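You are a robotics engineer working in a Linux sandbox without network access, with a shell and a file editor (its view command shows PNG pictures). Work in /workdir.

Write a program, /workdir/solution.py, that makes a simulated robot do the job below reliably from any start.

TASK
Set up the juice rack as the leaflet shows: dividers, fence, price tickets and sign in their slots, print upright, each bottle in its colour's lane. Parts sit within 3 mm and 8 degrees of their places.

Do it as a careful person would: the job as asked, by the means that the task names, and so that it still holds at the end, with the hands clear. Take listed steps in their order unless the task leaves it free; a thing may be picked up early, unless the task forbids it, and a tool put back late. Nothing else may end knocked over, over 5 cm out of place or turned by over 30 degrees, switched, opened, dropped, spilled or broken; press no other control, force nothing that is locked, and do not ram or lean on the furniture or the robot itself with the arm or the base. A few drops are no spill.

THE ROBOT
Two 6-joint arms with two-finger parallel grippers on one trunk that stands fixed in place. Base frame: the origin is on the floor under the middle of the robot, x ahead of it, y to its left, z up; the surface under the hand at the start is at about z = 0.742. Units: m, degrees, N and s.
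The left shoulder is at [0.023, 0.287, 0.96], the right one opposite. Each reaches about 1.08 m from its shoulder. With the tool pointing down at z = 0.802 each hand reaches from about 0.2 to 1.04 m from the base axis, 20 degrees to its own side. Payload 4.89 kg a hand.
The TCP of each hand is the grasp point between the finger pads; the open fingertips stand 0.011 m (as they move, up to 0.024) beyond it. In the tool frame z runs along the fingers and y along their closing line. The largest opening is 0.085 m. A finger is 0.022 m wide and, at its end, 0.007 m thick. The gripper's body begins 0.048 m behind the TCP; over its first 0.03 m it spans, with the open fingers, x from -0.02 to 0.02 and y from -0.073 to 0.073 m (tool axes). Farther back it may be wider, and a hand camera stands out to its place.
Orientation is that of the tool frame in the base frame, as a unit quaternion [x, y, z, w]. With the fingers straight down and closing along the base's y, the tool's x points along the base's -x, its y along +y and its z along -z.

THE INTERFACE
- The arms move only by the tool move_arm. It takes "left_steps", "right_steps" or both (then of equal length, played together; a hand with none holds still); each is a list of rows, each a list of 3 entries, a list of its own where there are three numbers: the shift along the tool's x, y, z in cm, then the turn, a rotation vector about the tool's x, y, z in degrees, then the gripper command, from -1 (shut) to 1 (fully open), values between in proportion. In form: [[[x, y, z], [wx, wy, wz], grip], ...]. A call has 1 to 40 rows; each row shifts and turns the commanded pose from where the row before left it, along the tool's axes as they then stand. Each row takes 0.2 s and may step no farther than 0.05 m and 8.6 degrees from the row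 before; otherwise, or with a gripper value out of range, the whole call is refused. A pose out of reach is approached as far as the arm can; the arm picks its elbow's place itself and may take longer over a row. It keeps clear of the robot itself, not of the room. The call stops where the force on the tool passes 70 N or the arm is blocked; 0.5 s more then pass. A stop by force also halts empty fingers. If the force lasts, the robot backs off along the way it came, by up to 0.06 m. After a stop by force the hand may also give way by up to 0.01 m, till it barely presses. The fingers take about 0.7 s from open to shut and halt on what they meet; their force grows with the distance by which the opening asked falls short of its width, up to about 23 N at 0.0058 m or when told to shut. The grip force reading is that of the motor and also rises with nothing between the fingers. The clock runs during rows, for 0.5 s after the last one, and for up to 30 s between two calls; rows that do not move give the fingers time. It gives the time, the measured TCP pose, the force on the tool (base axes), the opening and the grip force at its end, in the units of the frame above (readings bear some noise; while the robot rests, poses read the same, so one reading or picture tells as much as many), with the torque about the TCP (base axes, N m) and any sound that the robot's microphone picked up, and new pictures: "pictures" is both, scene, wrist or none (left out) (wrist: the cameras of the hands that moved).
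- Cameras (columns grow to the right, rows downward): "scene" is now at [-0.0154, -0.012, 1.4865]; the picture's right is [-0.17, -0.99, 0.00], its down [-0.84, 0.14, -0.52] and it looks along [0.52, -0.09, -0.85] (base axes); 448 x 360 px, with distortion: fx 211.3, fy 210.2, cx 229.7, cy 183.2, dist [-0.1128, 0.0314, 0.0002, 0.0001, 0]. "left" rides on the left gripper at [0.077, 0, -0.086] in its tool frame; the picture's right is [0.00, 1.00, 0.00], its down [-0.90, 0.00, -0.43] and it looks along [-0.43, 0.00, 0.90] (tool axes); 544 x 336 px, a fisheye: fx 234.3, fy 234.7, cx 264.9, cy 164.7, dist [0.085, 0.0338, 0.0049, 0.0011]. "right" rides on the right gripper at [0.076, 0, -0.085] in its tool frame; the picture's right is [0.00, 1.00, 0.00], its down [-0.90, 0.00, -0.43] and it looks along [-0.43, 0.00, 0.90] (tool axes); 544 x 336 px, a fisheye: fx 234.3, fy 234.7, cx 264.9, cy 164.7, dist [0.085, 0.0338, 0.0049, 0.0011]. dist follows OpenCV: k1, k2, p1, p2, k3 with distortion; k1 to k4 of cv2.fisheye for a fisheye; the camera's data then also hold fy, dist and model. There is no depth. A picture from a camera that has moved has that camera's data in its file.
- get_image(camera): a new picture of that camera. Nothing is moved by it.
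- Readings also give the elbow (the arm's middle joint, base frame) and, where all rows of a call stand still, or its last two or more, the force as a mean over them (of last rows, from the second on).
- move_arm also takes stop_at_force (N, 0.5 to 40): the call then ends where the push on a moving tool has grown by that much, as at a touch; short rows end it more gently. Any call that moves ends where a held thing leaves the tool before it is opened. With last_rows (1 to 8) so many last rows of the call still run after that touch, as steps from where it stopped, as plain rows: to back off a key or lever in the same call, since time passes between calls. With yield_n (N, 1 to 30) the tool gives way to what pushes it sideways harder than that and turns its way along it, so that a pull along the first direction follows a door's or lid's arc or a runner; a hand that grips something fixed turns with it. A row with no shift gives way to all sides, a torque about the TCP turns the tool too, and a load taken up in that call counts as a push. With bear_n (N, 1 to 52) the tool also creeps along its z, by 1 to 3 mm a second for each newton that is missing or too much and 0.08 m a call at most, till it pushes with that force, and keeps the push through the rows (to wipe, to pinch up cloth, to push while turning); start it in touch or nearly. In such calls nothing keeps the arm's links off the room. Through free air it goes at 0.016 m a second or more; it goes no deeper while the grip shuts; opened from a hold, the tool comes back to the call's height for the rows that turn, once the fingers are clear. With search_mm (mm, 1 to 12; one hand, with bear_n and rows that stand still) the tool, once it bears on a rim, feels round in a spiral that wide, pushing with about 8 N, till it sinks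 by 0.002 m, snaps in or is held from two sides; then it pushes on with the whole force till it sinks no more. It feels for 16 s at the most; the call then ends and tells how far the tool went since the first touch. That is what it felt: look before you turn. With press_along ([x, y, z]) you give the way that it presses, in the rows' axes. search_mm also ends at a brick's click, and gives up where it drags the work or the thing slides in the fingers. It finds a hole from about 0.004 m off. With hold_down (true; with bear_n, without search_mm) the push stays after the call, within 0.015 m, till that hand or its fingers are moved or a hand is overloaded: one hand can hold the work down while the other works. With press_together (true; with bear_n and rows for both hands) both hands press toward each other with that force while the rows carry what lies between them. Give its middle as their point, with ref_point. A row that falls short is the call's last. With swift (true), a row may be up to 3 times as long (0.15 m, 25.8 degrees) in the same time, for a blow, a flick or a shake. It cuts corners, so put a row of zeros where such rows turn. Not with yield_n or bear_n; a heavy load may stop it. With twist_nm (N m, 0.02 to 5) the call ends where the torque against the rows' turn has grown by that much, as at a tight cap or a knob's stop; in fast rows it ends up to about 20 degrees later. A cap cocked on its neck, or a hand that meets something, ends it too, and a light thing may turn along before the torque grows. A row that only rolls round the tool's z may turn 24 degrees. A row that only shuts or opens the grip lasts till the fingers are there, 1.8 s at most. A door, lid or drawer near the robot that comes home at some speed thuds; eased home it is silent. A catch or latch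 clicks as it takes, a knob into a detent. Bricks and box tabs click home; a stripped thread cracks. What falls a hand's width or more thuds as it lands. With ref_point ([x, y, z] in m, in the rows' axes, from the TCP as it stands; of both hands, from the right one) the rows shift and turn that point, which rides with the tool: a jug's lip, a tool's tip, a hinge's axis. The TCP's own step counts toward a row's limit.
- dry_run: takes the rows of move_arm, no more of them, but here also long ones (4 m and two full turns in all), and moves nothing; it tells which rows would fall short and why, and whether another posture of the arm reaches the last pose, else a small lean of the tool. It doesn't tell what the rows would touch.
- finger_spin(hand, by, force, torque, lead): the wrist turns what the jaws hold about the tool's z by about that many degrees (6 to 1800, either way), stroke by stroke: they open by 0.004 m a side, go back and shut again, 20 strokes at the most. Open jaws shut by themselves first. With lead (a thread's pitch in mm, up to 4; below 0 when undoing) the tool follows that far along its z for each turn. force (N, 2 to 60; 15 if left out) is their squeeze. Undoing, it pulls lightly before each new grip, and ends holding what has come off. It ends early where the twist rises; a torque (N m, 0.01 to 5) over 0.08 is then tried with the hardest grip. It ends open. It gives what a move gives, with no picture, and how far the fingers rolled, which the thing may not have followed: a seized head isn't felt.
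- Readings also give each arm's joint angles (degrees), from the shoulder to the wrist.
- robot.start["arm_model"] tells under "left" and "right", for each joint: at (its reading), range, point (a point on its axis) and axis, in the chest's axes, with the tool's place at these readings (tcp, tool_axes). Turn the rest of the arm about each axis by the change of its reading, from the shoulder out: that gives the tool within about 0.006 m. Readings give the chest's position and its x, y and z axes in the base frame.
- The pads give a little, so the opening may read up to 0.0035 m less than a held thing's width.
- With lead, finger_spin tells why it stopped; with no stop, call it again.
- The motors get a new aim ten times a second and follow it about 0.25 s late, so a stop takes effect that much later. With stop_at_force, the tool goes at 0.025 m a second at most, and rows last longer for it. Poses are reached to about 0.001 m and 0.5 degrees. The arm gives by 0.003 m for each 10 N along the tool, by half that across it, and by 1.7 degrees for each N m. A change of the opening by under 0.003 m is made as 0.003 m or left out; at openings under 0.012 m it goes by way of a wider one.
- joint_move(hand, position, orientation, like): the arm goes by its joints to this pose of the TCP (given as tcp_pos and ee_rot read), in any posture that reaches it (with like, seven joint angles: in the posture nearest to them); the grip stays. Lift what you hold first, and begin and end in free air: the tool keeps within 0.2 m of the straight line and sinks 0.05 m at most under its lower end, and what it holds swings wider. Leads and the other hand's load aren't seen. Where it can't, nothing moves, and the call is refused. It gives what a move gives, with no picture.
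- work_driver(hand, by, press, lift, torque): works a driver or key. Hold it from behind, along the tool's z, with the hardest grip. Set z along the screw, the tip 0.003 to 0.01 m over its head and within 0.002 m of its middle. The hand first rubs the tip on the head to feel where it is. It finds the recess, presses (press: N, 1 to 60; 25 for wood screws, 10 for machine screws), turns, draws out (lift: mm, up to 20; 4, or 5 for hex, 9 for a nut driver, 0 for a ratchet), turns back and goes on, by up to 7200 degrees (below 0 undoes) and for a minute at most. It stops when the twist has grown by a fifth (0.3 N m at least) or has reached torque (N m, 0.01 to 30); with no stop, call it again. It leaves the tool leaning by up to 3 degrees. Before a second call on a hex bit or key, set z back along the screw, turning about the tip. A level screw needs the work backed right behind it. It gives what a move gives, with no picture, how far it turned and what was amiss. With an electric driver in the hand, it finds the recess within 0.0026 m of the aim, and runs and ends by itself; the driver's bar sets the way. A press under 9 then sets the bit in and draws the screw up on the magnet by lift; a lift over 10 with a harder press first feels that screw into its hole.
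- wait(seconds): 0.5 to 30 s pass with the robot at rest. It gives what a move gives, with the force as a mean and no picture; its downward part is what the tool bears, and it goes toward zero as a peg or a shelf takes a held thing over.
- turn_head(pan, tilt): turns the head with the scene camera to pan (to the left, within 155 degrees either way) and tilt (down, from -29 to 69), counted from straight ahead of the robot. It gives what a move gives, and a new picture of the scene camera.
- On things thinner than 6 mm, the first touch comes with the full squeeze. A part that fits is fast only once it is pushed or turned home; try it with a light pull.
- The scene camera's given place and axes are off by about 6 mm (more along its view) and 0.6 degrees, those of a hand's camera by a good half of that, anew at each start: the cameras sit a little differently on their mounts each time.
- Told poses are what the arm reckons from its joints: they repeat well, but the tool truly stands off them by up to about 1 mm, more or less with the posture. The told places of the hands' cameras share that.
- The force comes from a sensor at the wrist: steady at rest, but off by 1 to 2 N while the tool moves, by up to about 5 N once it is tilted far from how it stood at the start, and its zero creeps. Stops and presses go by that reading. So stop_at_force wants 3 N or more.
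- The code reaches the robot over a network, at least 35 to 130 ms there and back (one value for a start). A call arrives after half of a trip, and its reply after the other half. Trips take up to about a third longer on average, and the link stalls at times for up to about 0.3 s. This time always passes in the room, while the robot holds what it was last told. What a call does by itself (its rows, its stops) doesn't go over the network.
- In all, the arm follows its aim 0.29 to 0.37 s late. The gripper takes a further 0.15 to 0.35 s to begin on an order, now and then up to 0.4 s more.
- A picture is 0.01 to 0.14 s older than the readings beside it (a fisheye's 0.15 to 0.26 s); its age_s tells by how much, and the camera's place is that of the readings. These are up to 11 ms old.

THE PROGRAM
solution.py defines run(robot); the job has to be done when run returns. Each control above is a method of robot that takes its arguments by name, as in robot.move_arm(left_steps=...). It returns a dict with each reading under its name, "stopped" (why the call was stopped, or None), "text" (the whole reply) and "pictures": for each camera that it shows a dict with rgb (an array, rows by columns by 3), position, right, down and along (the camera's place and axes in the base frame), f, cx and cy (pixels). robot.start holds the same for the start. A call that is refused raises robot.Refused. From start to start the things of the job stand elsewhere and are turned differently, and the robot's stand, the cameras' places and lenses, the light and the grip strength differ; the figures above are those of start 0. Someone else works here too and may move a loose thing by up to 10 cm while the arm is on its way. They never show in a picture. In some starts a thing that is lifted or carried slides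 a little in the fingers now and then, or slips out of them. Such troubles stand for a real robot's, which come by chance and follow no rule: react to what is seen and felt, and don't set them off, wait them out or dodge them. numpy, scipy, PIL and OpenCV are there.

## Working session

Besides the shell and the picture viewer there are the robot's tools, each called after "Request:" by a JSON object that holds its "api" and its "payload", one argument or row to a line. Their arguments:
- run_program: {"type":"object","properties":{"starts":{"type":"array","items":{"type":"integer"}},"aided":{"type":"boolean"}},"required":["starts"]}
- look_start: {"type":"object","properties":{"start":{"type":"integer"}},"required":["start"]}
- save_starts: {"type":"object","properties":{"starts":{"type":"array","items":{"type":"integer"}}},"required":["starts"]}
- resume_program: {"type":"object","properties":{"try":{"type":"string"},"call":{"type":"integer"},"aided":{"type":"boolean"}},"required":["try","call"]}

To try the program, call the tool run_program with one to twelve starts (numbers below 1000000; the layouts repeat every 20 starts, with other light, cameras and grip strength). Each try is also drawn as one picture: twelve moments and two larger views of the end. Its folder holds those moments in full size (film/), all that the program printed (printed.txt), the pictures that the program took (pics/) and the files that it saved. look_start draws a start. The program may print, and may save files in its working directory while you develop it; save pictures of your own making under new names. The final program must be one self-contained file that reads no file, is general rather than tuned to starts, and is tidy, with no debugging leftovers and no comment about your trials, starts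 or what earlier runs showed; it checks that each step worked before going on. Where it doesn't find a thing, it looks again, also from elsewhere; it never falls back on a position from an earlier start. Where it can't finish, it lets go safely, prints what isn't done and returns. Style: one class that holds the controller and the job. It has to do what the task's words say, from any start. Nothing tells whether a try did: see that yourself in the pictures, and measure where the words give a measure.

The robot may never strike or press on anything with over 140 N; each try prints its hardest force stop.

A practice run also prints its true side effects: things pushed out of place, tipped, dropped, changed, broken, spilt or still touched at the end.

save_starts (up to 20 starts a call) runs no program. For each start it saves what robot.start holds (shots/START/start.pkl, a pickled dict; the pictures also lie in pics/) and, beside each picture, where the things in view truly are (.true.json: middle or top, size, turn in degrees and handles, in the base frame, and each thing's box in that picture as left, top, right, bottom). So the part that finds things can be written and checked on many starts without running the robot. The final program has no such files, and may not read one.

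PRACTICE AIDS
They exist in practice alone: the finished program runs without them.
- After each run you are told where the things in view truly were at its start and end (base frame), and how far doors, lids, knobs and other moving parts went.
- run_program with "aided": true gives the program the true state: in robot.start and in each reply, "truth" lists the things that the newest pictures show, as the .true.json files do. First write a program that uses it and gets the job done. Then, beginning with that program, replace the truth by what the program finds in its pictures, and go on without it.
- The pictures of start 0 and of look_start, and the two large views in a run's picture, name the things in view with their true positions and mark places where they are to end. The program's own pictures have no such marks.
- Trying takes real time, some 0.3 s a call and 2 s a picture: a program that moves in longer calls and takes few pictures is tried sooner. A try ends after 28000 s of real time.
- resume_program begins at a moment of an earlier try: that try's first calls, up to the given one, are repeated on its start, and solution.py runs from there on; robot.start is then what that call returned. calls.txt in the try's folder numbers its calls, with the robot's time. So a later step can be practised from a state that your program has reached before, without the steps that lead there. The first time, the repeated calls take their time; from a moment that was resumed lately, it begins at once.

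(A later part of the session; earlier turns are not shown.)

```bash
cd /workdir && cat p1.py
```

```text
"""Sets up the juice rack in the order of its leaflet.

Lengths are in mm and angles in degrees. Poses are 4x4 matrices in the base frame. A thing's frame
has its origin in the middle of its underside, x along its length and z up. A hand's frame has its
origin at the TCP, z pointing back along the fingers, y along their closing line and its camera
on the -x side, so that a hand that points down has the frame of the thing that it holds.
"""
from types import SimpleNamespace

import cv2
import numpy as np
from numpy.linalg import inv, norm
from scipy.spatial.transform import Rotation

TABLE_Z = 742.0
TOOL_TO_HAND = np.diag([-1.0, 1.0, -1.0, 1.0])

# Length, thickness and height of the flat parts.
PLATES = {"divider": (100, 3, 58), "fence": (176, 3, 66), "ticket": (52, 2, 42), "sign": (176, 3, 70)}
SLOT_DEPTH = 11.0
SLOT_LEAD_IN = 1.5
DECK_Z = 16.0
WALL_Z = 125.0
SEAT_Z = DECK_Z - SLOT_DEPTH
# Radius and height along a bottle's side.
BOTTLE_SIDE = ((23, 0), (23, 74), (12.5, 100), (14, 100), (14, 115))
LABEL_HEIGHTS = (15, 58.7)
CAP_RADIUS, BOTTLE_HEIGHT = BOTTLE_SIDE[-1]
GRIP_WIDTHS = {"bottle": 2 * CAP_RADIUS, **{kind: size[1] for kind, size in PLATES.items()}}
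TRAY_FLOOR = HOLDER_FLOOR = 4.0
HOLDER_SLOTS = (("divider", 88, -45), ("divider", -25, -45), ("fence", 50, 0), ("sign", 50, 45),
                ("ticket", -115, -45), ("ticket", -95, 0), ("ticket", -95, 45))
# Middle and half width of the hue, and least saturation.
HUES = {"pink": (345, 28, 0.15), "yellow": (51, 13, 0.45), "green": (98, 26, 0.35)}
MAT_SIZE = (400, 550)


# ---------------------------------------------------------------- geometry

def frame(x=0.0, y=0.0, z=0.0, yaw=0.0, pitch=0.0, roll=0.0):
    pose = np.eye(4)
    pose[:3, :3] = Rotation.from_euler("ZYX", [yaw, pitch, roll], degrees=True).as_matrix()
    pose[:3, 3] = x, y, z
    return pose


def coordinates(pose):
    """The arguments of frame() that give this pose."""
    return np.r_[pose[:3, 3], Rotation.from_matrix(pose[:3, :3]).as_euler("ZYX", degrees=True)]


def carry(pose, points):
    return np.asarray(points, float) @ pose[:3, :3].T + pose[:3, 3]


def wrap(angle, period=360.0):
    return (angle + period / 2) % period - period / 2


# ---------------------------------------------------------------- shapes
# A shape has edges, to be matched with pictures, and boxes, which hide what lies behind them.
# An edge sample is three vectors: its place, its direction, and its brighter side (zero if unknown).

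def line(start, end, bright=(0, 0, 0), spacing=4.0):
    start, end = np.array(start, float), np.array(end, float)
    length = norm(end - start)
    count = max(1, round(length / spacing))
    return [(start + (end - start) * (i + 0.5) / count, (end - start) / length, bright) for i in range(count)]


def rectangle(x0, x1, y0, y1, z, dark=False):
    return (line((x0, y0, z), (x1, y0, z), (0, -dark, 0)) + line((x0, y1, z), (x1, y1, z), (0, dark, 0))
            + line((x0, y0, z), (x0, y1, z), (-dark, 0, 0)) + line((x1, y0, z), (x1, y1, z), (dark, 0, 0)))


def posts(x0, x1, y0, y1, z0, z1):
    return [sample for x in (x0, x1) for y in (y0, y1) for sample in line((x, y, z0), (x, y, z1))]


def ring(radius, z):
    turns = np.linspace(0, 2 * np.pi, 36, endpoint=False)
    return [((radius * c, radius * s, z), (-s, c, 0), (0, 0, 0)) for c, s in zip(np.cos(turns), np.sin(turns))]


def make_shape(edges, boxes, side=None):
    return SimpleNamespace(edges=np.array(edges, float).reshape(-1, 3, 3), boxes=np.array(boxes, float), side=side)


def plate_shape(kind):
    length, thickness, height = PLATES[kind]
    plan = -length / 2, length / 2, -thickness / 2, thickness / 2
    return make_shape(rectangle(*plan, 0) + rectangle(*plan, height) + posts(*plan, 0, height), [(*plan, 0, height)])


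def bottle_shape():
    (radius, _), (_, shoulder) = BOTTLE_SIDE[:2]
    edges = sum((ring(radius, z) for z in (0, *LABEL_HEIGHTS, shoulder)), ring(CAP_RADIUS, BOTTLE_HEIGHT))
    return make_shape(edges, [], np.array(BOTTLE_SIDE, float))


def slot_mouth(kind, seat, z):
    x, y, _ = seat[:3, 3]
    dx, dy, _ = abs(seat[:3, :3] @ PLATES[kind]) / 2 + SLOT_LEAD_IN
    return rectangle(x - dx, x + dx, y - dy, y + dy, z, dark=True)


def holder_shape():
    plan = -148, 148, -64, 64
    edges = sum((slot_mouth(kind, frame(x, y), DECK_Z) for kind, x, y in HOLDER_SLOTS), rectangle(*plan, DECK_Z))
    return make_shape(edges, [(*plan, 0, DECK_Z)])


def rack_shape():
    half, inner, depth, wall, side, side_z = 95.5, 90.2, 77.1, 65.5, -44.2, 57.0
    edges = (rectangle(-half, half, wall, depth, WALL_Z) + posts(-half, half, wall, depth, side_z, WALL_Z)
             + line((-half, -depth, DECK_Z), (half, -depth, DECK_Z))
             + line((-inner, wall, DECK_Z), (inner, wall, DECK_Z)))
    boxes = [(-half, half, -depth, depth, 0, DECK_Z), (-half, half, wall, depth, 0, WALL_Z)]
    for way in (-1, 1):
        plan = (*sorted((way * inner, way * half)), side, wall)
        edges += (rectangle(*plan, side_z) + line((way * half, -depth, DECK_Z), (way * half, side, DECK_Z))
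                  + line((way * inner, side, DECK_Z), (way * inner, wall, DECK_Z)))
        boxes.append((*plan, 0, side_z))
    for kind, _, place in LEAFLET:
        if kind in PLATES:
            edges += slot_mouth(kind, place, place[2, 3] + SLOT_DEPTH)
    return make_shape(edges, boxes)


def fingertip(opening):
    """How far the fingertips stand beyond the TCP."""
    return np.sqrt(57.5 ** 2 - (opening / 2 - 5.5) ** 2) - 33.0


def gripper_shape(opening):
    tip, gap = -fingertip(opening), opening / 2
    return make_shape([], [(-13, 13, gap - 1.5, gap + 14, tip - 2, 30), (-13, 13, -gap - 14, 1.5 - gap, tip - 2, 30),
                           (-20, 20, -78, 78, tip + 36, 110)])


def gripper_points(opening):
    """Points on the outside of a gripper and its camera."""
    tip, gap = -fingertip(opening), opening / 2
    crank = np.radians(33.3) - np.arcsin((gap - 5.5) / 57.5)
    elbow = 37.6 + 31.7 * np.cos(crank), 82 - 31.7 * np.sin(crank)
    side = [(11, gap, tip), (11, gap + 7, tip), (8, gap + 12, tip + 5), (8, gap + 12, tip + 36),
            (13.5, gap + 17, tip + 43), (13.5, gap + 30, tip + 45), (13.5, *elbow), (13.5, elbow[0], elbow[1] + 5)]
    outline = np.array([edge[0] for a, b in zip(side, side[1:]) for edge in line(a, b)] + side)
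    fingers = [outline * (x, y, 1) for x in (-1, 0, 1) for y in (-1, 1)]
    fittings = [(x, y, z) for x in (-98, -80, -62, 35, 55) for y in (-15, 15) for z in (83, 115)]
    return np.vstack([*fingers, fittings, [edge[0] for edge in ring(38, 100)]])


# The leaflet's steps: kind, colour and place in the rack, whose front is its -y side.
LANES = (("green", 60), ("yellow", 0), ("pink", -60))
LEAFLET = ([("divider", None, frame(x, 8.5, SEAT_Z, yaw=90)) for x in (30, -30)]
           + [("fence", None, frame(0, -48.5, SEAT_Z))]
           + [("bottle", colour, frame(x, y, DECK_Z, yaw=90)) for y in (37.5, -16.5) for colour, x in LANES]
           + [("ticket", colour, frame(x, -67.5, SEAT_Z)) for colour, x in LANES]
           + [("sign", None, frame(0, 71.4, WALL_Z - SLOT_DEPTH))])
SHAPES = {"rack": rack_shape(), "holder": holder_shape(), "bottle": bottle_shape(),
          **{kind: plate_shape(kind) for kind in PLATES}}


def hidden_by(shape, points, eye):
    """Which points the shape hides from the eye, all in the shape's frame."""
    rays = eye - points + 1e-9
    hidden = np.zeros(len(points), bool)
    for box in shape.boxes:
        low, high = (box[0::2] + 0.05 - points) / rays, (box[1::2] - 0.05 - points) / rays
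        enter, leave = np.minimum(low, high).max(1), np.maximum(low, high).min(1)
        hidden |= (enter < leave) & (leave > 0) & (enter < 1)
    if shape.side is not None:
        heights = np.arange(0.5, shape.side[-1, 1], 2.0)
        radii = np.interp(heights, shape.side[:, 1], shape.side[:, 0]) - 0.1
        along = (heights - points[:, 2:]) / rays[:, 2:]
        apart = norm(points[:, None, :2] + along[..., None] * rays[:, None, :2], axis=2)
        hidden |= ((apart < radii) & (along > 0) & (along < 1)).any(1)
    return hidden


def clearance(points, things):
    """The least distance from the points to the (shape, pose) things, below zero inside one."""
    least = np.inf
    for shape, pose in things:
        local = carry(inv(pose), points)
        for box in shape.boxes:
            beyond = np.maximum(box[0::2] - local, local - box[1::2])
            least = min(least, (norm(beyond.clip(0), axis=1) + beyond.max(1).clip(None, 0)).min())
        if shape.side is not None:
            radii, heights = shape.side.T
            beside = norm(local[:, :2], axis=1) - np.interp(local[:, 2], heights, radii)
            least = min(least, np.max([beside, local[:, 2] - heights[-1], -local[:, 2]], axis=0).min())
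    return least


def contour(shape, eye):
    """The shape's edges, with the outline that a round shape shows to this eye."""
    if shape.side is None:
        return shape.edges
    edges = list(shape.edges)
    distance, bearing = np.hypot(eye[0], eye[1]) + 1e-9, np.arctan2(eye[1], eye[0])
    for (r0, z0), (r1, z1) in zip(shape.side, shape.side[1:]):
        grazing = (r0 + (r1 - r0) * (eye[2] - z0) / (z1 - z0)) / distance if z1 > z0 else 1
        if abs(grazing) < 0.9:
            for turn in bearing + np.arccos(grazing) * np.array([-1, 1]):
                c, s = np.cos(turn), np.sin(turn)
                edges += line((r0 * c, r0 * s, z0), (r1 * c, r1 * s, z1))
    return np.array(edges, float)


def joined(members):
    """One shape made of (shape, pose) members that are hardly turned against each other."""
    edges = [shape.edges @ pose[:3, :3].T + [pose[:3, 3], [0] * 3, [0] * 3] for shape, pose in members]
    boxes = [shape.boxes + np.repeat(pose[:3, 3], 2) for shape, pose in members]
    return make_shape(np.concatenate(edges), np.concatenate(boxes))


# ---------------------------------------------------------------- vision

def make_view(picture, mount=np.eye(4), blockers=()):
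    """A picture with its camera's pose. The mount corrects the told pose; blockers are (shape, pose)."""
    told = np.eye(4)
    told[:3, :3] = Rotation.from_matrix(np.array([picture[key] for key in ("right", "down", "along")]).T).as_matrix()
    told[:3, 3] = np.array(picture["position"]) * 1000
    return SimpleNamespace(rgb=np.asarray(picture["rgb"], np.float32), lens=picture, told=told,
                           pose=told @ mount, blockers=list(blockers))


def to_pixels(lens, points):
    """Projects points that are given in the camera's frame."""
    x, y, z = np.moveaxis(points, -1, 0)
    k = lens["dist"]
    if lens["model"] == "fisheye":
        radius = np.hypot(x, y) + 1e-9
        angle = np.arctan2(radius, z)
        scale = angle * np.polyval([k[3], k[2], k[1], k[0], 1], angle ** 2) / radius
    else:
        z = np.maximum(z, 1.0)
        scale = np.polyval([k[4], k[1], k[0], 1], (x * x + y * y) / z ** 2) / z
    return np.stack([lens["f"] * x * scale + lens["cx"], lens["fy"] * y * scale + lens["cy"]], -1)


def project(view, points):
    return to_pixels(view.lens, carry(inv(view.pose), points))


def in_sight(view, points, others=()):
    """Which points lie inside the picture with nothing known in front of them."""
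    size = np.array(view.rgb.shape[1::-1])
    pixels = project(view, points)
    seen = ((pixels > 4) & (pixels < size - 5)).all(1) & (norm(pixels - size / 2, axis=1) < 0.52 * size[0])
    for shape, pose in [*view.blockers, *others]:
        back = inv(pose)
        seen[seen] = ~hidden_by(shape, carry(back, points[seen]), carry(back, view.pose[:3, 3]))
    return seen


def sample(image, pixels):
    pixels = np.clip(pixels, -10, 2000).astype(np.float32)
    return cv2.remap(image, pixels[..., 0], pixels[..., 1], cv2.INTER_CUBIC, borderMode=cv2.BORDER_REPLICATE)


def plan_grid(middle, span, z, cell):
    steps = np.arange(-round(span / cell), round(span / cell) + 1) * cell
    x, y = np.meshgrid(middle[0] + steps, middle[1] + steps, indexing="ij")
    return np.stack([x, y, np.full_like(x, z)], -1)


def to_hsv(rgb):
    flat = np.clip(rgb, 0, 255).astype(np.float32).reshape(-1, 1, 3) / 255
    return np.moveaxis(cv2.cvtColor(flat, cv2.COLOR_RGB2HSV).reshape(np.shape(rgb)), -1, 0)


def edge_field(view, grid):
    """Edges on a level grid, as complex numbers whose angle is twice that of the edge's normal."""
    plan = cv2.GaussianBlur(np.log(sample(view.rgb, project(view, grid)).clip(0) + 20), (0, 0), 0.6)
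    slope = np.gradient(plan, axis=0) + 1j * np.gradient(plan, axis=1)
    field = (slope ** 2).mean(2)
    field *= in_sight(view, grid.reshape(-1, 3)).reshape(field.shape) / (abs(field) + 0.04 ** 2)
    return [cv2.GaussianBlur(part.astype(np.float32), (0, 0), 0.8) for part in (field.real, field.imag)]


def search(view, shape, middle, span, yaws, base=frame(z=TABLE_Z), count=4, cell=2.0):
    """The likeliest poses of a shape whose pose is base, but shifted and turned on the table."""
    points, ways = carry(base, shape.edges[:, 0]), shape.edges[:, 1] @ base[:3, :3].T
    level, lengthwise = abs(ways[:, 2]) < 0.01, abs(ways[:, 0]) > abs(ways[:, 1])
    groups = [np.flatnonzero(level & (lengthwise == which)) for which in (True, False)]
    groups = [group[::max(1, len(group) // 80)] for group in groups]
    weights = np.concatenate([np.full(len(group), 1 / len(group)) for group in groups])
    points, ways = points[np.concatenate(groups)], ways[np.concatenate(groups)]
    margin = int(norm(points[:, :2], axis=1).max() / cell) + 2
    places = plan_grid(middle, span, 0, cell)
    size = len(places)
    fields = {z: edge_field(view, plan_grid(middle, (size // 2 + margin) * cell, z, cell))
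              for z in set(points[:, 2].round())}
    best, best_yaw = np.full((size, size), -np.inf, np.float32), np.zeros((size, size))
    for yaw in yaws:
        cells = (carry(frame(yaw=yaw), points)[:, :2] / cell).round().astype(int) + margin
        doubled = 2 * (np.arctan2(ways[:, 1], ways[:, 0]) + np.radians(yaw))
        score = np.zeros((size, size), np.float32)
        for (i, j), z, angle, weight in zip(cells, points[:, 2].round(), doubled, weights):
            for part, share in zip(fields[z], (-np.cos(angle), -np.sin(angle))):
                cv2.scaleAdd(part[i:i + size, j:j + size], weight * share, score, score)
        best_yaw[score > best] = yaw
        best = np.maximum(best, score)
    peaks = np.argwhere((best >= cv2.dilate(best, np.ones((7, 7)))) & (best > 0))
    peaks = sorted(map(tuple, peaks), key=lambda peak: -best[peak])[:count]
    return [frame(*places[peak], yaw=best_yaw[peak]) @ base for peak in peaks]


def match_edges(view, shape, pose, reach, others=()):
    """Finds, for each edge sample in sight, the picture's edge within reach pixels of it."""
    edges = contour(shape, carry(inv(pose), view.pose[:3, 3]))
    edges = edges[in_sight(view, carry(pose, edges[:, 0]), [(shape, pose), *others])]
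    points = edges[:, 0]
    if not len(points):
        return SimpleNamespace(points=points, pixels=np.zeros((0, 2)), normals=np.zeros((0, 2)), found=np.zeros(0, bool))
    pixels = project(view, carry(pose, points))
    ways = project(view, carry(pose, points + edges[:, 1])) - pixels
    ways /= norm(ways, axis=1, keepdims=True) + 1e-9
    normals = ways[:, ::-1] * [-1, 1]
    bright = np.sign(((project(view, carry(pose, points + edges[:, 2])) - pixels) * normals).sum(1))[:, None]
    offsets = np.arange(-reach - 0.75, reach + 0.76, 0.25)
    across = pixels[:, None] + offsets[:, None] * normals[:, None]
    profile = sum(sample(view.rgb, across + shift * ways[:, None]) for shift in (-1, 0, 1)) / 3
    slope, offsets = profile[:, 4:] - profile[:, :-4], offsets[3:-3]
    strength = np.where(bright != 0, slope.mean(2) * bright, np.sqrt((slope ** 2).mean(2)))
    before, here, after = strength[:, :-2], strength[:, 1:-1], strength[:, 2:]
    merit = np.where((here >= before) & (here > after) & (here > 4), here * np.exp(-(offsets / reach) ** 2), 0)
    found = merit.max(1) > 0
    peak = np.flatnonzero(found), merit[found].argmax(1)
    shift = offsets[peak[1]] + 0.125 * (before - after)[peak] / (before - 2 * here + after)[peak]
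    pixels[found] += shift[:, None] * normals[found]
    return SimpleNamespace(points=points, pixels=pixels, normals=normals, found=found)


def misfit(views, matches, pose):
    """How many pixels each edge sample lies from the edge that it was matched with."""
    return np.concatenate([((project(view, carry(pose, match.points)) - match.pixels) * match.normals).sum(1)
                           for view, match in zip(views, matches)])


def judged(views, matches, pose):
    """A pose with the share of its edges that the views bear out: in all, and in the worst direction."""
    errors = misfit(views, matches, pose)
    agreed = np.concatenate([match.found for match in matches]) & (abs(errors) < 0.7)
    slopes = np.stack([misfit(views, matches, pose @ frame(*step)) - errors for step in np.eye(3)], 1)
    shares = np.linalg.solve(slopes.T @ slopes + 0.1 * np.eye(3), slopes[agreed].T @ slopes[agreed])
    return SimpleNamespace(pose=pose, matches=matches, share=agreed.sum() / (len(agreed) + 3),
                           quality=np.linalg.eigvals(shares).real.min())


def solve(errors, used, values, spread, scale):
    """Robust least squares. Each value is drawn toward zero by its spread, and fixed if that is zero."""
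    spread = np.asarray(spread, float)
    values, free = values.copy(), np.flatnonzero(spread)
    for _ in range(4):
        now = errors(values)
        slopes = np.stack([(errors(values + 0.01 * step) - now) / 0.01 for step in np.eye(len(values))[free]], 1)
        weighted = slopes.T * used / (1 + (now / scale) ** 2)
        prior = 1 / spread[free] ** 2
        values[free] -= np.linalg.solve(weighted @ slopes + np.diag(prior), weighted @ now + prior * values[free])
    return values


def fit(views, shape, pose, spread, others=(), reaches=(5, 3, 2, 1.5)):
    """Refines a pose, whose coordinates may be off by about the spread."""
    values = np.zeros(6)
    for reach in reaches:
        matches = [match_edges(view, shape, pose @ frame(*values), reach, others) for view in views]
        found = np.concatenate([match.found for match in matches])
        values = solve(lambda v: misfit(views, matches, pose @ frame(*v)), found, values, spread, reach / 4)
    return judged(views, matches, pose @ frame(*values))


def calibrate(views, matches, shape, pose):
    """Finds how a hand's camera truly sits on its mount, from several views of one shape."""
    def errors(v):
        for view in views:
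            view.pose = view.told @ frame(*v[:6])
        return misfit(views, matches, pose @ frame(*v[6:]))

    values = np.zeros(10)
    for reach in (12, 3, 2, 1.5):
        found = np.concatenate([match.found for match in matches])
        values = solve(errors, found, values, (3, 3, 5, 0.3, 0.3, 0.3, 20, 20, 0.1, 5), reach / 4)
        errors(values)
        matches = [match_edges(view, shape, pose @ frame(*values[6:]), min(reach, 3)) for view in views]
    pose = pose @ frame(*values[6:])
    quality = min(judged([view], [match], pose).quality for view, match in zip(views, matches))
    return SimpleNamespace(mount=frame(*values[:6]), pose=pose, quality=quality)


def find_mat(view):
    """The middle of the green mat on which the job stands."""
    grid = plan_grid((550, 0), 550, TABLE_Z, 5)
    hue, saturation, _ = to_hsv(sample(view.rgb, project(view, grid)))
    green = (abs(hue - 135) < 40) & (saturation > 0.18) & in_sight(view, grid.reshape(-1, 3)).reshape(hue.shape)
    green = cv2.morphologyEx(green.astype(np.uint8), cv2.MORPH_OPEN, np.ones((2, 2)))
    covered = cv2.boxFilter(green.astype(np.float32), -1, (MAT_SIZE[1] // 5, MAT_SIZE[0] // 5),
                            borderType=cv2.BORDER_CONSTANT)
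    return grid[covered > 0.99 * covered.max()].mean(0) if covered.max() > 0.08 else None


def colour_at(view, points, share, others=()):
    """The juice colour that more than this share of the points show, if there is one."""
    points = points[in_sight(view, points, others)]
    if len(points) < 3:
        return None
    hue, saturation, _ = to_hsv(sample(view.rgb, project(view, points)[None]))
    shares = {colour: np.mean((abs(wrap(hue - middle)) < width) & (saturation > least))
              for colour, (middle, width, least) in HUES.items()}
    colour = max(shares, key=shares.get)
    return colour if shares[colour] > share else None


def bottle_colour(view, pose):
    return colour_at(view, carry(pose, [edge[0] for z in (85, 100, BOTTLE_HEIGHT) for edge in ring(10, z)[::4]]), 0.6)


def ticket_colour(view, pose):
    _, thickness, height = PLATES["ticket"]
    band = [(0, height)] + [(side * thickness / 2, height - down) for side in (-1, 1) for down in (0.5, 2, 4)]
    points = [(x, y, z) for x in range(-22, 23, 4) for y, z in band]
    return colour_at(view, carry(pose, points), 0.4, [(SHAPES["ticket"], pose)])


def find(view, shape, middle, span, others=(), yaws=range(0, 360, 2)):
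    """The best fit of a shape that stands anywhere within span of the middle."""
    guesses = search(view, shape, middle, span, yaws) or [frame(*middle[:2], TABLE_Z)]
    fits = [fit([view], shape, guess @ frame(yaw=yaw), (8, 8, 5, 3, 0, 0), others)
            for guess in guesses for yaw in (0, 180)]
    return max(fits, key=lambda result: result.quality)


def find_bottles(view, middle, span):
    """(colour, pose) of the bottles that stand within span of the middle."""
    shape = SHAPES["bottle"]
    guesses = search(view, shape, middle, span, [0], frame(z=TABLE_Z + TRAY_FLOOR), count=120)
    fits = [fit([view], shape, guess, (4, 4, 2, 0, 0, 0), reaches=(3, 2, 1.5))
            for guess in guesses if bottle_colour(view, guess)]
    bottles = []
    for result in sorted(fits, key=lambda result: -result.quality):
        if all(norm((result.pose - pose)[:2, 3]) > 44 for _, pose in bottles):
            result = fit([view], shape, result.pose, (4, 4, 2, 0, 0, 0), [(shape, pose) for _, pose in bottles], (2, 1.5))
            colour = bottle_colour(view, result.pose)
            if colour and result.quality > 0.3:
                bottles.append((colour, result.pose))
    return bottles


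def leaning(angle):
    """A plate's lean within the play of its slot."""
    return frame(z=SLOT_DEPTH / 2, roll=angle) @ frame(z=-SLOT_DEPTH / 2)


def find_in_slot(views, kind, seat, others):
    """The best fit of a plate that is seated, stands on the slot's mouth, or has one end on its rim."""
    def best(guesses):
        return max((fit(views, SHAPES[kind], seat @ leaning(lean) @ guess, (2, 0.5, 2, 0.3, 1, 2), others, (4, 2, 1.5))
                    for guess in guesses for lean in (0, -4, 4)), key=lambda result: result.share)

    seated = best([frame()])
    if seated.share > 0.8:
        return seated
    half = PLATES[kind][0] / 2
    steepest = np.degrees(SLOT_DEPTH / (2 * half))
    askew = best([frame(z=SLOT_DEPTH / 2), frame(z=SLOT_DEPTH - 1)]
                 + [frame(end * (half - shift), pitch=end * share * steepest) @ frame(-end * half)
                    for end in (-1, 1) for share, shift in ((0.5, 0), (0.9, 1), (1, 7))])
    return askew if askew.share > seated.share + 0.05 else seated
```

```bash
cd /workdir && cat p2.py && cat mk.sh dbg.py
```

```text
# ---------------------------------------------------------------- the job

GOOD = 0.35
ATTEMPTS = 5
TICKET_LEAN = 15.0
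TABLE_TOP = make_shape([], [(-2000, 2000, -2000, 2000, -50, 28)]), frame(z=TABLE_Z)


def on_table(pose, z=TABLE_Z):
    x, y, _, yaw, _, _ = coordinates(pose)
    return frame(x, y, z, yaw)


def facing(pose):
    """The pose, turned half round if that brings a hand's camera to the robot's side."""
    return pose if abs(coordinates(pose)[3]) <= 90 else pose @ frame(yaw=180)


def lifted(hand, rise):
    """The hand's pose, moved upward in the plane between its fingers."""
    up = np.array([0, 0, 1]) - hand[2, 1] * hand[:3, 1]
    return frame(*up * rise / up[2]) @ hand


def name_of(part):
    return f"{part.colour} {part.kind}" if part.colour else part.kind


class JuiceRackJob:
    """The controller of both arms, and the job. A step that goes wrong raises RuntimeError."""

    def __init__(self, robot):
        self.robot = robot
        self.reading = robot.start
        self.hand = "right"
        self.aim = self.hand_pose()
        self.opening = 85.0
        self.mounts = {}
        self.mat = self.rack = self.holder = self.held = None
        self.clear_z = TABLE_Z + 150
        self.stock, self.placed = [], []

    # ------------------------------------------------------------ controller

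    def hand_pose(self):
        pose = frame(*np.array(self.reading[f"{self.hand}_tcp_pos"]) * 1000)
        pose[:3, :3] = Rotation.from_quat(self.reading[f"{self.hand}_ee_rot"]).as_matrix()
        return pose @ TOOL_TO_HAND

    def width(self):
        return self.reading[f"{self.hand}_grip_width"] * 1000

    def feel(self, *goals, force=None, opening=None, pace=40.0, rest=0):
        """Moves through the goals, pace mm a row. Tells whether a push of this force ended the move."""
        if opening is not None:
            self.opening = opening
        path = [self.aim]
        for goal in goals:
            start = coordinates(path[-1])
            way = coordinates(goal) - start
            count = int(np.ceil(max(norm(way[:3]) / pace, abs(way[3:]).sum() / 8.0) - 1e-6))
            path += [frame(*start + way * (i + 1) / count) for i in range(count)]
        path += path[-1:] * max(rest, len(path) == 1)
        steps = [TOOL_TO_HAND @ inv(a) @ b @ TOOL_TO_HAND for a, b in zip(path, path[1:])]
        rows = [[(step[:3, 3] / 10).tolist(), Rotation.from_matrix(step[:3, :3]).as_rotvec(degrees=True).tolist(),
                 self.opening / 42.5 - 1] for step in steps]
        options = {"stop_at_force": force} if force else {}
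        for first in range(0, len(rows), 40):
            self.reading = self.robot.move_arm(**{f"{self.hand}_steps": rows[first:first + 40]}, **options)
            if self.reading["stopped"]:
                break
        stopped, pose = self.reading["stopped"], self.hand_pose()
        self.aim = path[-1]
        if stopped:
            self.aim = min((a @ frame(*coordinates(inv(a) @ b) * share) for a, b in zip(path, path[1:])
                            for share in np.linspace(0, 1, 11)), key=lambda aim: norm(coordinates(inv(aim) @ pose)))
        error = coordinates(inv(self.aim) @ pose)
        short = abs(error).max() > 4
        self.aim = self.aim @ frame(*error * (1 if short else 0 if force else 0.25))
        if self.held and self.width() < 0.3 * GRIP_WIDTHS[self.held.kind]:
            lost, self.held = self.held, None
            raise RuntimeError(f"the {name_of(lost)} left the fingers")
        if stopped and not force or short and not stopped:
            raise RuntimeError(stopped or "the arm fell short")
        return bool(stopped)

    def move(self, *goals, **options):
        if self.feel(*goals, **options):
            raise RuntimeError("the hand met something on its way")

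    def creep(self, goal, **options):
        """A slow move among things, which ends at a light touch."""
        self.move(goal, **{"force": 6, "pace": 5, **options})

    def raised(self, pose):
        """The pose, lifted till the hand and what it holds are clear above the job."""
        lowest = carry(pose, gripper_points(0))[:, 2].min()
        if self.held:
            lowest = min(lowest, carry(pose @ self.held.in_hand, SHAPES[self.held.kind].edges[:, 0])[:, 2].min())
        return lifted(pose, max(0, self.clear_z - lowest))

    def travel(self, goal, **options):
        """Takes the hand up and over the goal, clear above the job."""
        start, end = self.raised(self.aim), self.raised(goal)
        if (start - self.aim)[2, 3] > 1 and "opening" in options:
            self.move(start, pace=20)
        self.move(start, end, pace=25 if self.held else 40, **options)

    def park(self):
        self.travel(frame(*self.mat + (20, 380 if self.hand == "left" else -450, 290)), opening=85)

    def use(self, hand):
        """Parks the hand at work if the other one is to take over."""
        if hand != self.hand:
            self.park()
            self.hand = hand
            self.aim = self.hand_pose()

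    # ------------------------------------------------------------ looking

    def look(self):
        picture = self.robot.get_image(camera=self.hand)["pictures"][self.hand]
        return make_view(picture, self.mounts.get(self.hand, np.eye(4)), [(gripper_shape(self.width()), self.hand_pose())])

    def look_from(self, pose):
        """Looks from clear above the pose, keeping off the leaflets behind the mat."""
        pose = frame(x=min(0, self.mat[0] + 250 - pose[0, 3])) @ pose
        self.travel(pose, rest=3, **({} if self.held else {"opening": 85}))
        return self.look()

    def look_at(self, target, yaw, pitch, distance, aside=0.0):
        return self.look_from(frame(*target, yaw=yaw, pitch=pitch) @ frame(77 - 0.3 * distance, aside, 0.95 * distance - 86))

    def things(self, but=None):
        """(shape, pose) of all that is known on the table and in the hand."""
        found = [(SHAPES["rack"], self.rack), (SHAPES["holder"], self.holder)]
        found += [(SHAPES[part.kind], part.pose) for part in self.stock if part is not but]
        found += [(SHAPES[step.kind], self.rack @ step.place) for step in self.placed if step is not but]
        if self.held and self.held is not but:
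            found.append((SHAPES[self.held.kind], self.hand_pose() @ self.held.in_hand))
        return [(shape, pose) for shape, pose in found if pose is not None and pose is not but]

    def find_job(self):
        scene = make_view(self.robot.start["pictures"]["scene"])
        self.mat = find_mat(scene)
        self.rack = on_table(find(scene, SHAPES["rack"], self.mat, 250).pose)

    def calibrate_camera(self, overview):
        shape, middle, yaw = SHAPES["rack"], self.rack[:3, 3] + (0, 0, 40), coordinates(self.rack)[3]
        views = [overview] + [self.look_at(middle, *stand) for stand in ((80, 15, 250, 60), (0, -15, 280), (-80, 15, 250, -60))]
        fits = [find(view, shape, middle, 40, yaws=yaw + np.arange(-6, 7, 2)) for view in views]
        result = calibrate(views, [f.matches[0] for f in fits], shape, self.rack)
        note('calib', self.hand, [round(float(f.quality), 2) for f in fits], coordinates(result.mount), coordinates(result.pose), result.quality) #dev
        if result.quality < GOOD:
            raise RuntimeError("the views of the rack disagree")
        self.mounts[self.hand], self.rack = result.mount, result.pose

    def track_rack(self, view):
        result = fit([view], SHAPES["rack"], self.rack, (3, 3, 0.1, 1, 0, 0), self.things(self.rack), (3, 2, 1.5))
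        note('   rack', coordinates(inv(self.rack) @ result.pose)[:4], result.quality, result.share) #dev
        if result.quality < 0.25:
            raise RuntimeError("the rack is not where it was")
        self.rack = on_table(result.pose)

    def survey(self):
        """Finds the rack, and the parts that the hand at work fetches."""
        left = self.hand == "left"
        middle = self.mat + (0, 150 if left else -150, 0)
        view = self.look_at(middle, *((60, 15, 360) if left else (0, 15, 400)))
        result = find(view, SHAPES["rack"], self.rack[:3, 3], 130)
        note('survey rack', coordinates(result.pose), result.quality) #dev
        if result.quality > GOOD:
            self.rack = on_table(result.pose)
        if self.hand not in self.mounts:
            self.calibrate_camera(view)
        if self.held:
            return
        self.stock = [part for part in self.stock if (part.kind == "bottle") == left]
        self.stock += self.survey_plates(view, middle) if left else self.survey_bottles(view, middle)

    def survey_bottles(self, view, middle):
        bottles = []
        for colour, pose in find_bottles(view, middle, 250):
            note(colour, pose[:3, 3]) #dev
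            if clearance(pose[None, :3, 3], [(SHAPES["rack"], self.rack)]) > 15:
                bottles.append(SimpleNamespace(kind="bottle", colour=colour, pose=on_table(pose, TABLE_Z + TRAY_FLOOR)))
        return bottles

    def survey_plates(self, overview, middle):
        slots = [(SHAPES[kind], frame(x, y, HOLDER_FLOOR)) for kind, x, y in HOLDER_SLOTS
                 if all(step.kind != kind for step in self.placed)]
        shape, rack = joined([(SHAPES["holder"], frame()), *slots]), [(SHAPES["rack"], self.rack)]
        pose = on_table(find(overview, shape, middle, 200, rack).pose)
        views = [self.look_from(facing(pose) @ frame(x, y, 200, pitch=15)) for x, y in ((-20, -10), (20, 130))]
        result = fit(views, shape, pose, (3, 3, 0.1, 1, 0, 0), rack)
        note('holder', coordinates(result.pose), result.quality) #dev
        if result.quality < GOOD:
            raise RuntimeError("the parts holder is not in sight")
        self.holder, plates = result.pose, []
        for kind, x, y in HOLDER_SLOTS:
            others = self.things() + [(shape, self.holder @ slot) for shape, slot in slots if norm(slot[:2, 3] - (x, y))]
            result = find_in_slot(views, kind, self.holder @ frame(x, y, HOLDER_FLOOR), others)
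            colour = ticket_colour(views[0], result.pose) or ticket_colour(views[1], result.pose) if kind == "ticket" else None
            note('  ', kind, colour, coordinates(inv(self.holder @ frame(x, y, HOLDER_FLOOR)) @ result.pose), result.share) #dev
            if result.share > 0.45:
                plates.append(SimpleNamespace(kind=kind, colour=colour, pose=result.pose))
        return plates

    # ------------------------------------------------------------ taking

    def plate_grip(self, part, step):
        """The most upright and central grip that leaves the hand room, here and in the rack."""
        length, _, height = PLATES[part.kind]
        depth, lean = (14, TICKET_LEAN) if part.kind == "ticket" else (22, 0)
        place = facing(self.rack @ step.place @ frame(z=SLOT_DEPTH * bool(lean), roll=lean))
        points, things = gripper_points(12), self.things(part) + [TABLE_TOP]
        options = sorted((12 * abs(x) + 0.06 * abs(pitch) + 0.3 * abs(roll), x, pitch, roll)
                         for x in (0, -0.2, 0.2) for pitch in range(-40, 41, 10) for roll in (0, -4, 4))
        best = -np.inf, None
        for cost, x, pitch, roll in options:
            if 6 - cost < best[0]:
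                break
            grip = frame(x * length, 0, height - depth / 2, pitch=pitch) @ frame(z=fingertip(0) - depth / 2)
            hand = part.pose @ leaning(roll - coordinates(part.pose)[5]) @ grip
            swept = np.vstack([carry(lifted(pose, rise), points) for pose in (hand, place @ grip) for rise in (0, 15, 35)])
            best = max(best, (min(6, clearance(swept, things)) - cost, inv(part.pose) @ hand), key=lambda pair: pair[0])
        note(name_of(part), 'grip', best[0], coordinates(best[1])) #dev
        return best[1]

    def take(self, part, step):
        shape = SHAPES[part.kind]
        if part.kind == "bottle":
            part.pose = frame(*part.pose[:3, 3], yaw=coordinates(facing(self.rack @ step.place))[3])
            grip, spread, opening = frame(z=BOTTLE_HEIGHT + 5), (3, 3, 0.1, 0, 0, 0), 44
        else:
            part.pose = facing(part.pose)
            grip, spread, opening = self.plate_grip(part, step), (1, 1, 0.1, 0.5, 0, 0.3), 12
        self.travel(part.pose @ grip, opening=opening, rest=3)
        view = self.look()
        result = fit([view], shape, part.pose, spread, self.things(part), (3, 2, 1.5))
        note(name_of(part), 'seen', coordinates(inv(part.pose) @ result.pose), result.share) #dev
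        if result.share < 0.35:
            raise RuntimeError(f"the {name_of(part)} is not where it was")
        part.pose = result.pose
        self.creep(part.pose @ grip, rest=1)
        self.move(opening=0)
        note('   width', self.width()) #dev
        if not 0.7 < self.width() / GRIP_WIDTHS[part.kind] < 2.5:
            self.move(opening=opening)
            raise RuntimeError(f"the fingers missed the {name_of(part)}")
        part.in_hand = frame(*coordinates(inv(self.hand_pose()) @ part.pose) * [1, 0, 1, 0, 1, 0])
        self.stock = [other for other in self.stock if other is not part]
        self.held = part
        self.creep(lifted(self.aim, 16), force=15)

    # ------------------------------------------------------------ putting

    def put_plate(self, step):
        """Sets one corner into the slot, slides it to the slot's end and swings the other corner down."""
        part, half = self.held, PLATES[step.kind][0] / 2
        flip = inv(self.rack @ step.place) @ facing(self.rack @ step.place)
        lean, floor, push = (TICKET_LEAN, 3.5, 5) if step.kind == "ticket" else (0, SLOT_DEPTH, 8)
        mouth = step.place @ frame(0, -0.04 * lean, SLOT_DEPTH, roll=lean) @ flip
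        tilt = np.degrees(floor / (2 * half))
        end = -1 if mouth[1, 0] > 0.5 else 1

        def at(depth, gap, pitch):
            corner = frame(end * (half - gap), 0, -depth, pitch=end * pitch)
            return self.rack @ mouth @ corner @ frame(-end * half) @ inv(part.in_hand)

        def ahead():
            """How far the hand is beyond at(floor, 0, tilt), along the slot and up."""
            x, _, z = (self.hand_pose() - at(floor, 0, tilt))[:3, 3] @ (self.rack @ mouth)[:3, :3]
            return -end * x, z

        def rep(tag, t=None): #dev
            note('     ', tag, t, np.array(ahead()), self.reading['left_ft_force'], truth(self, part, self.rack @ step.place @ flip)) #dev
        self.travel(at(0, 4, tilt), rest=3)
        self.track_rack(self.look())
        self.creep(at(-16, 4, tilt), rest=3)
        self.track_rack(self.look())
        rep('above') #dev
        self.feel(at(floor + 4, 4, tilt), pace=1.8, force=push)
        rep('floor') #dev
        sag = ahead()[1]
        depth = floor - sag
        touched = self.feel(at(depth - 0.3, 3.5, tilt), at(depth - 0.3, -8, tilt), pace=0.8, force=3.5)
        rep('end', touched) #dev
        if not touched:
            raise RuntimeError("the slot's end was not felt")
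        gap = ahead()[0] - floor * np.radians(tilt)
        touched = self.feel(at(depth - 0.3 * floor, gap - 0.6, 0), at(depth + 4, gap - 0.2, 0), pace=1.2, force=push)
        rep('down', touched) #dev
        self.held = None
        if not lean:
            self.move(opening=14, rest=1)
            return
        self.move(opening=7)
        tip = carry(inv(self.rack @ step.place) @ self.aim, (0, 0, -fingertip(7)))
        self.move(frame(*self.rack[:3, 1] * (2.0 - tip[1])) @ self.aim, pace=1.5, rest=3)

    def put_bottle(self, step):
        part = self.held
        flip = inv(self.rack @ step.place) @ facing(self.rack @ step.place)

        def at(z):
            return self.rack @ step.place @ frame(z=z) @ flip @ inv(part.in_hand)

        self.travel(at(0), rest=3)
        self.track_rack(self.look())
        self.creep(at(14), rest=3)
        view = self.look()
        self.track_rack(view)
        f = fit([view], SHAPES["bottle"], self.hand_pose() @ part.in_hand, (3, 1, 3, 0, 2, 0.5), self.things(part)) #dev
        note('   in hand', coordinates(inv(self.hand_pose() @ part.in_hand) @ f.pose), f.share, truth(self, part, self.hand_pose() @ part.in_hand)) #dev
        touched = self.feel(at(-3), pace=1.8, force=3.5)
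        note('   down', touched, coordinates(inv(at(0)) @ self.hand_pose()), self.reading['right_ft_force']) #dev
        self.held = None
        self.move(opening=42)
        self.move(lifted(self.aim, 30), pace=10, rest=3)

    def check(self, step):
        """Looks at the step's place from two sides. Gives the part that is there, if any."""
        place = self.rack @ step.place
        views = [self.look()]
        if step.kind == "bottle":
            result = fit(views, SHAPES["bottle"], place, (3, 3, 0.1, 0, 0, 0), self.things())
        else:
            aside = 140 if step.kind == "divider" and step.place[0, 3] > 0 else -140
            views.append(self.look_from(facing(place @ frame(0, aside)) @ frame(40)))
            result = find_in_slot(views, step.kind, place, self.things())
        middle = frame(z=SHAPES[step.kind].edges[:, 0, 2].max() / 2)
        error = coordinates(inv(place @ middle) @ result.pose @ middle)
        note('   check', error, result.share, truth(self, step, place)) #dev
        if result.share < 0.45:
            raise RuntimeError(f"the {name_of(step)} is not seen in its place")
        if norm(error[:3]) > 2.5 or abs(error[3:]).max() > 6.5:
            raise RuntimeError(f"the {name_of(step)} sits {norm(error[:3]):.1f} mm off its place")

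    # ------------------------------------------------------------ the steps

    def do_step(self, step):
        self.use("right" if step.kind == "bottle" else "left")
        for attempt in range(3):
            try:
                if attempt or self.hand not in self.mounts:
                    self.survey()
                if not self.held:
                    part = next((p for p in self.stock if (p.kind, p.colour) == (step.kind, step.colour)), None)
                    if part is None:
                        raise RuntimeError(f"no {name_of(step)} is in sight")
                    self.take(part, step)
                self.put_bottle(step) if step.kind == "bottle" else self.put_plate(step)
                if step.kind == "sign":
                    self.clear_z += 60
                try:
                    self.check(step)
                except RuntimeError as trouble:
                    print(f"{name_of(step)}: {trouble}")
                self.placed.append(step)
                return True
            except RuntimeError as trouble:
                print(f"{name_of(step)}: {trouble}")
        return False

    def run(self):
        self.find_job()
        for kind, colour, place in LEAFLET:
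            if not self.do_step(SimpleNamespace(kind=kind, colour=colour, place=place)) and self.held:
                return
        self.park()


def run(robot):
    JuiceRackJob(robot).run()
#!/bin/bash
cd /workdir
if [ "$1" = final ]; then cat p1.py p2.py | grep -v '#dev$' > solution.py; else cat p1.py p2.py dbg.py > solution.py; fi
python -m pyflakes solution.py 2>/dev/null; python -c "import solution"; wc -l solution.py


import pickle as _pk, time as _tm
np.set_printoptions(suppress=True, precision=2, linewidth=170)
_run = run
class _Rec:
    def __init__(s, robot):
        s._r = robot; s.start = robot.start; s.Refused = robot.Refused; s.log = []; s.t0 = _tm.time()
        s._add('start', {}, robot.start)
    def _add(s, name, kw, r):
        r = dict(r); r['pictures'] = {c: {**p, 'rgb': cv2.imencode('.png', p['rgb'])[1]} for c, p in (r.get('pictures') or {}).items()}
        job = _job[0]; st = None
        if job is not None:
            st = _pk.dumps({k: v for k, v in vars(job).items() if k not in ('robot', 'reading')})
        s.log.append((name, kw, r, st))
    def __getattr__(s, name):
        def call(**kw):
            r = getattr(s._r, name)(**kw); s._add(name, kw, r)
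            if r.get('stopped'): note('STOP', r['stopped'][:110])
            for l in r['text'].split('\n'):
                if any(k in l for k in ('sound', 'heard', 'short')) : note('TEXT', l[:160])
            return r
        return call
_job = [None]; _rec = [None]; _notes = []
def note(*a):
    _notes.append(f'[{len(_rec[0].log)-1}] ' + ' '.join(str(round(float(x), 2)) if isinstance(x, (float, np.floating)) else str(x) for x in a))
_print = print
def print(*a):
    note('PRINT', *a); _print(*a)
def run(robot):
    r = _rec[0] = _Rec(robot)
    try:
        _job[0] = JuiceRackJob(r); _job[0].run()
    finally:
        _pk.dump(r.log, open('log.pkl', 'wb')); open('notes.txt', 'w').write('\n'.join(_notes) + '\n'); _print('real', round(_tm.time() - r.t0))

def truth(job, part, pose):
    ht = PLATES[part.kind][2] if part.kind in PLATES else 115; exp = carry(pose, (0, 0, ht / 2))
    T = [t for t in job.reading.get('truth', []) if part.kind in t['name'] and 'holder' not in t['name'] and 'tray' not in t['name']]
    if not T: return None
    t = min(T, key=lambda t: norm(np.array(t['centre']) * 1000 - exp))
    return f"TRUE {((np.array(t['centre']) * 1000 - exp) @ pose[:3, :3]).round(1)} {t.get('tilt')} {t['foot_top_z']}"
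```

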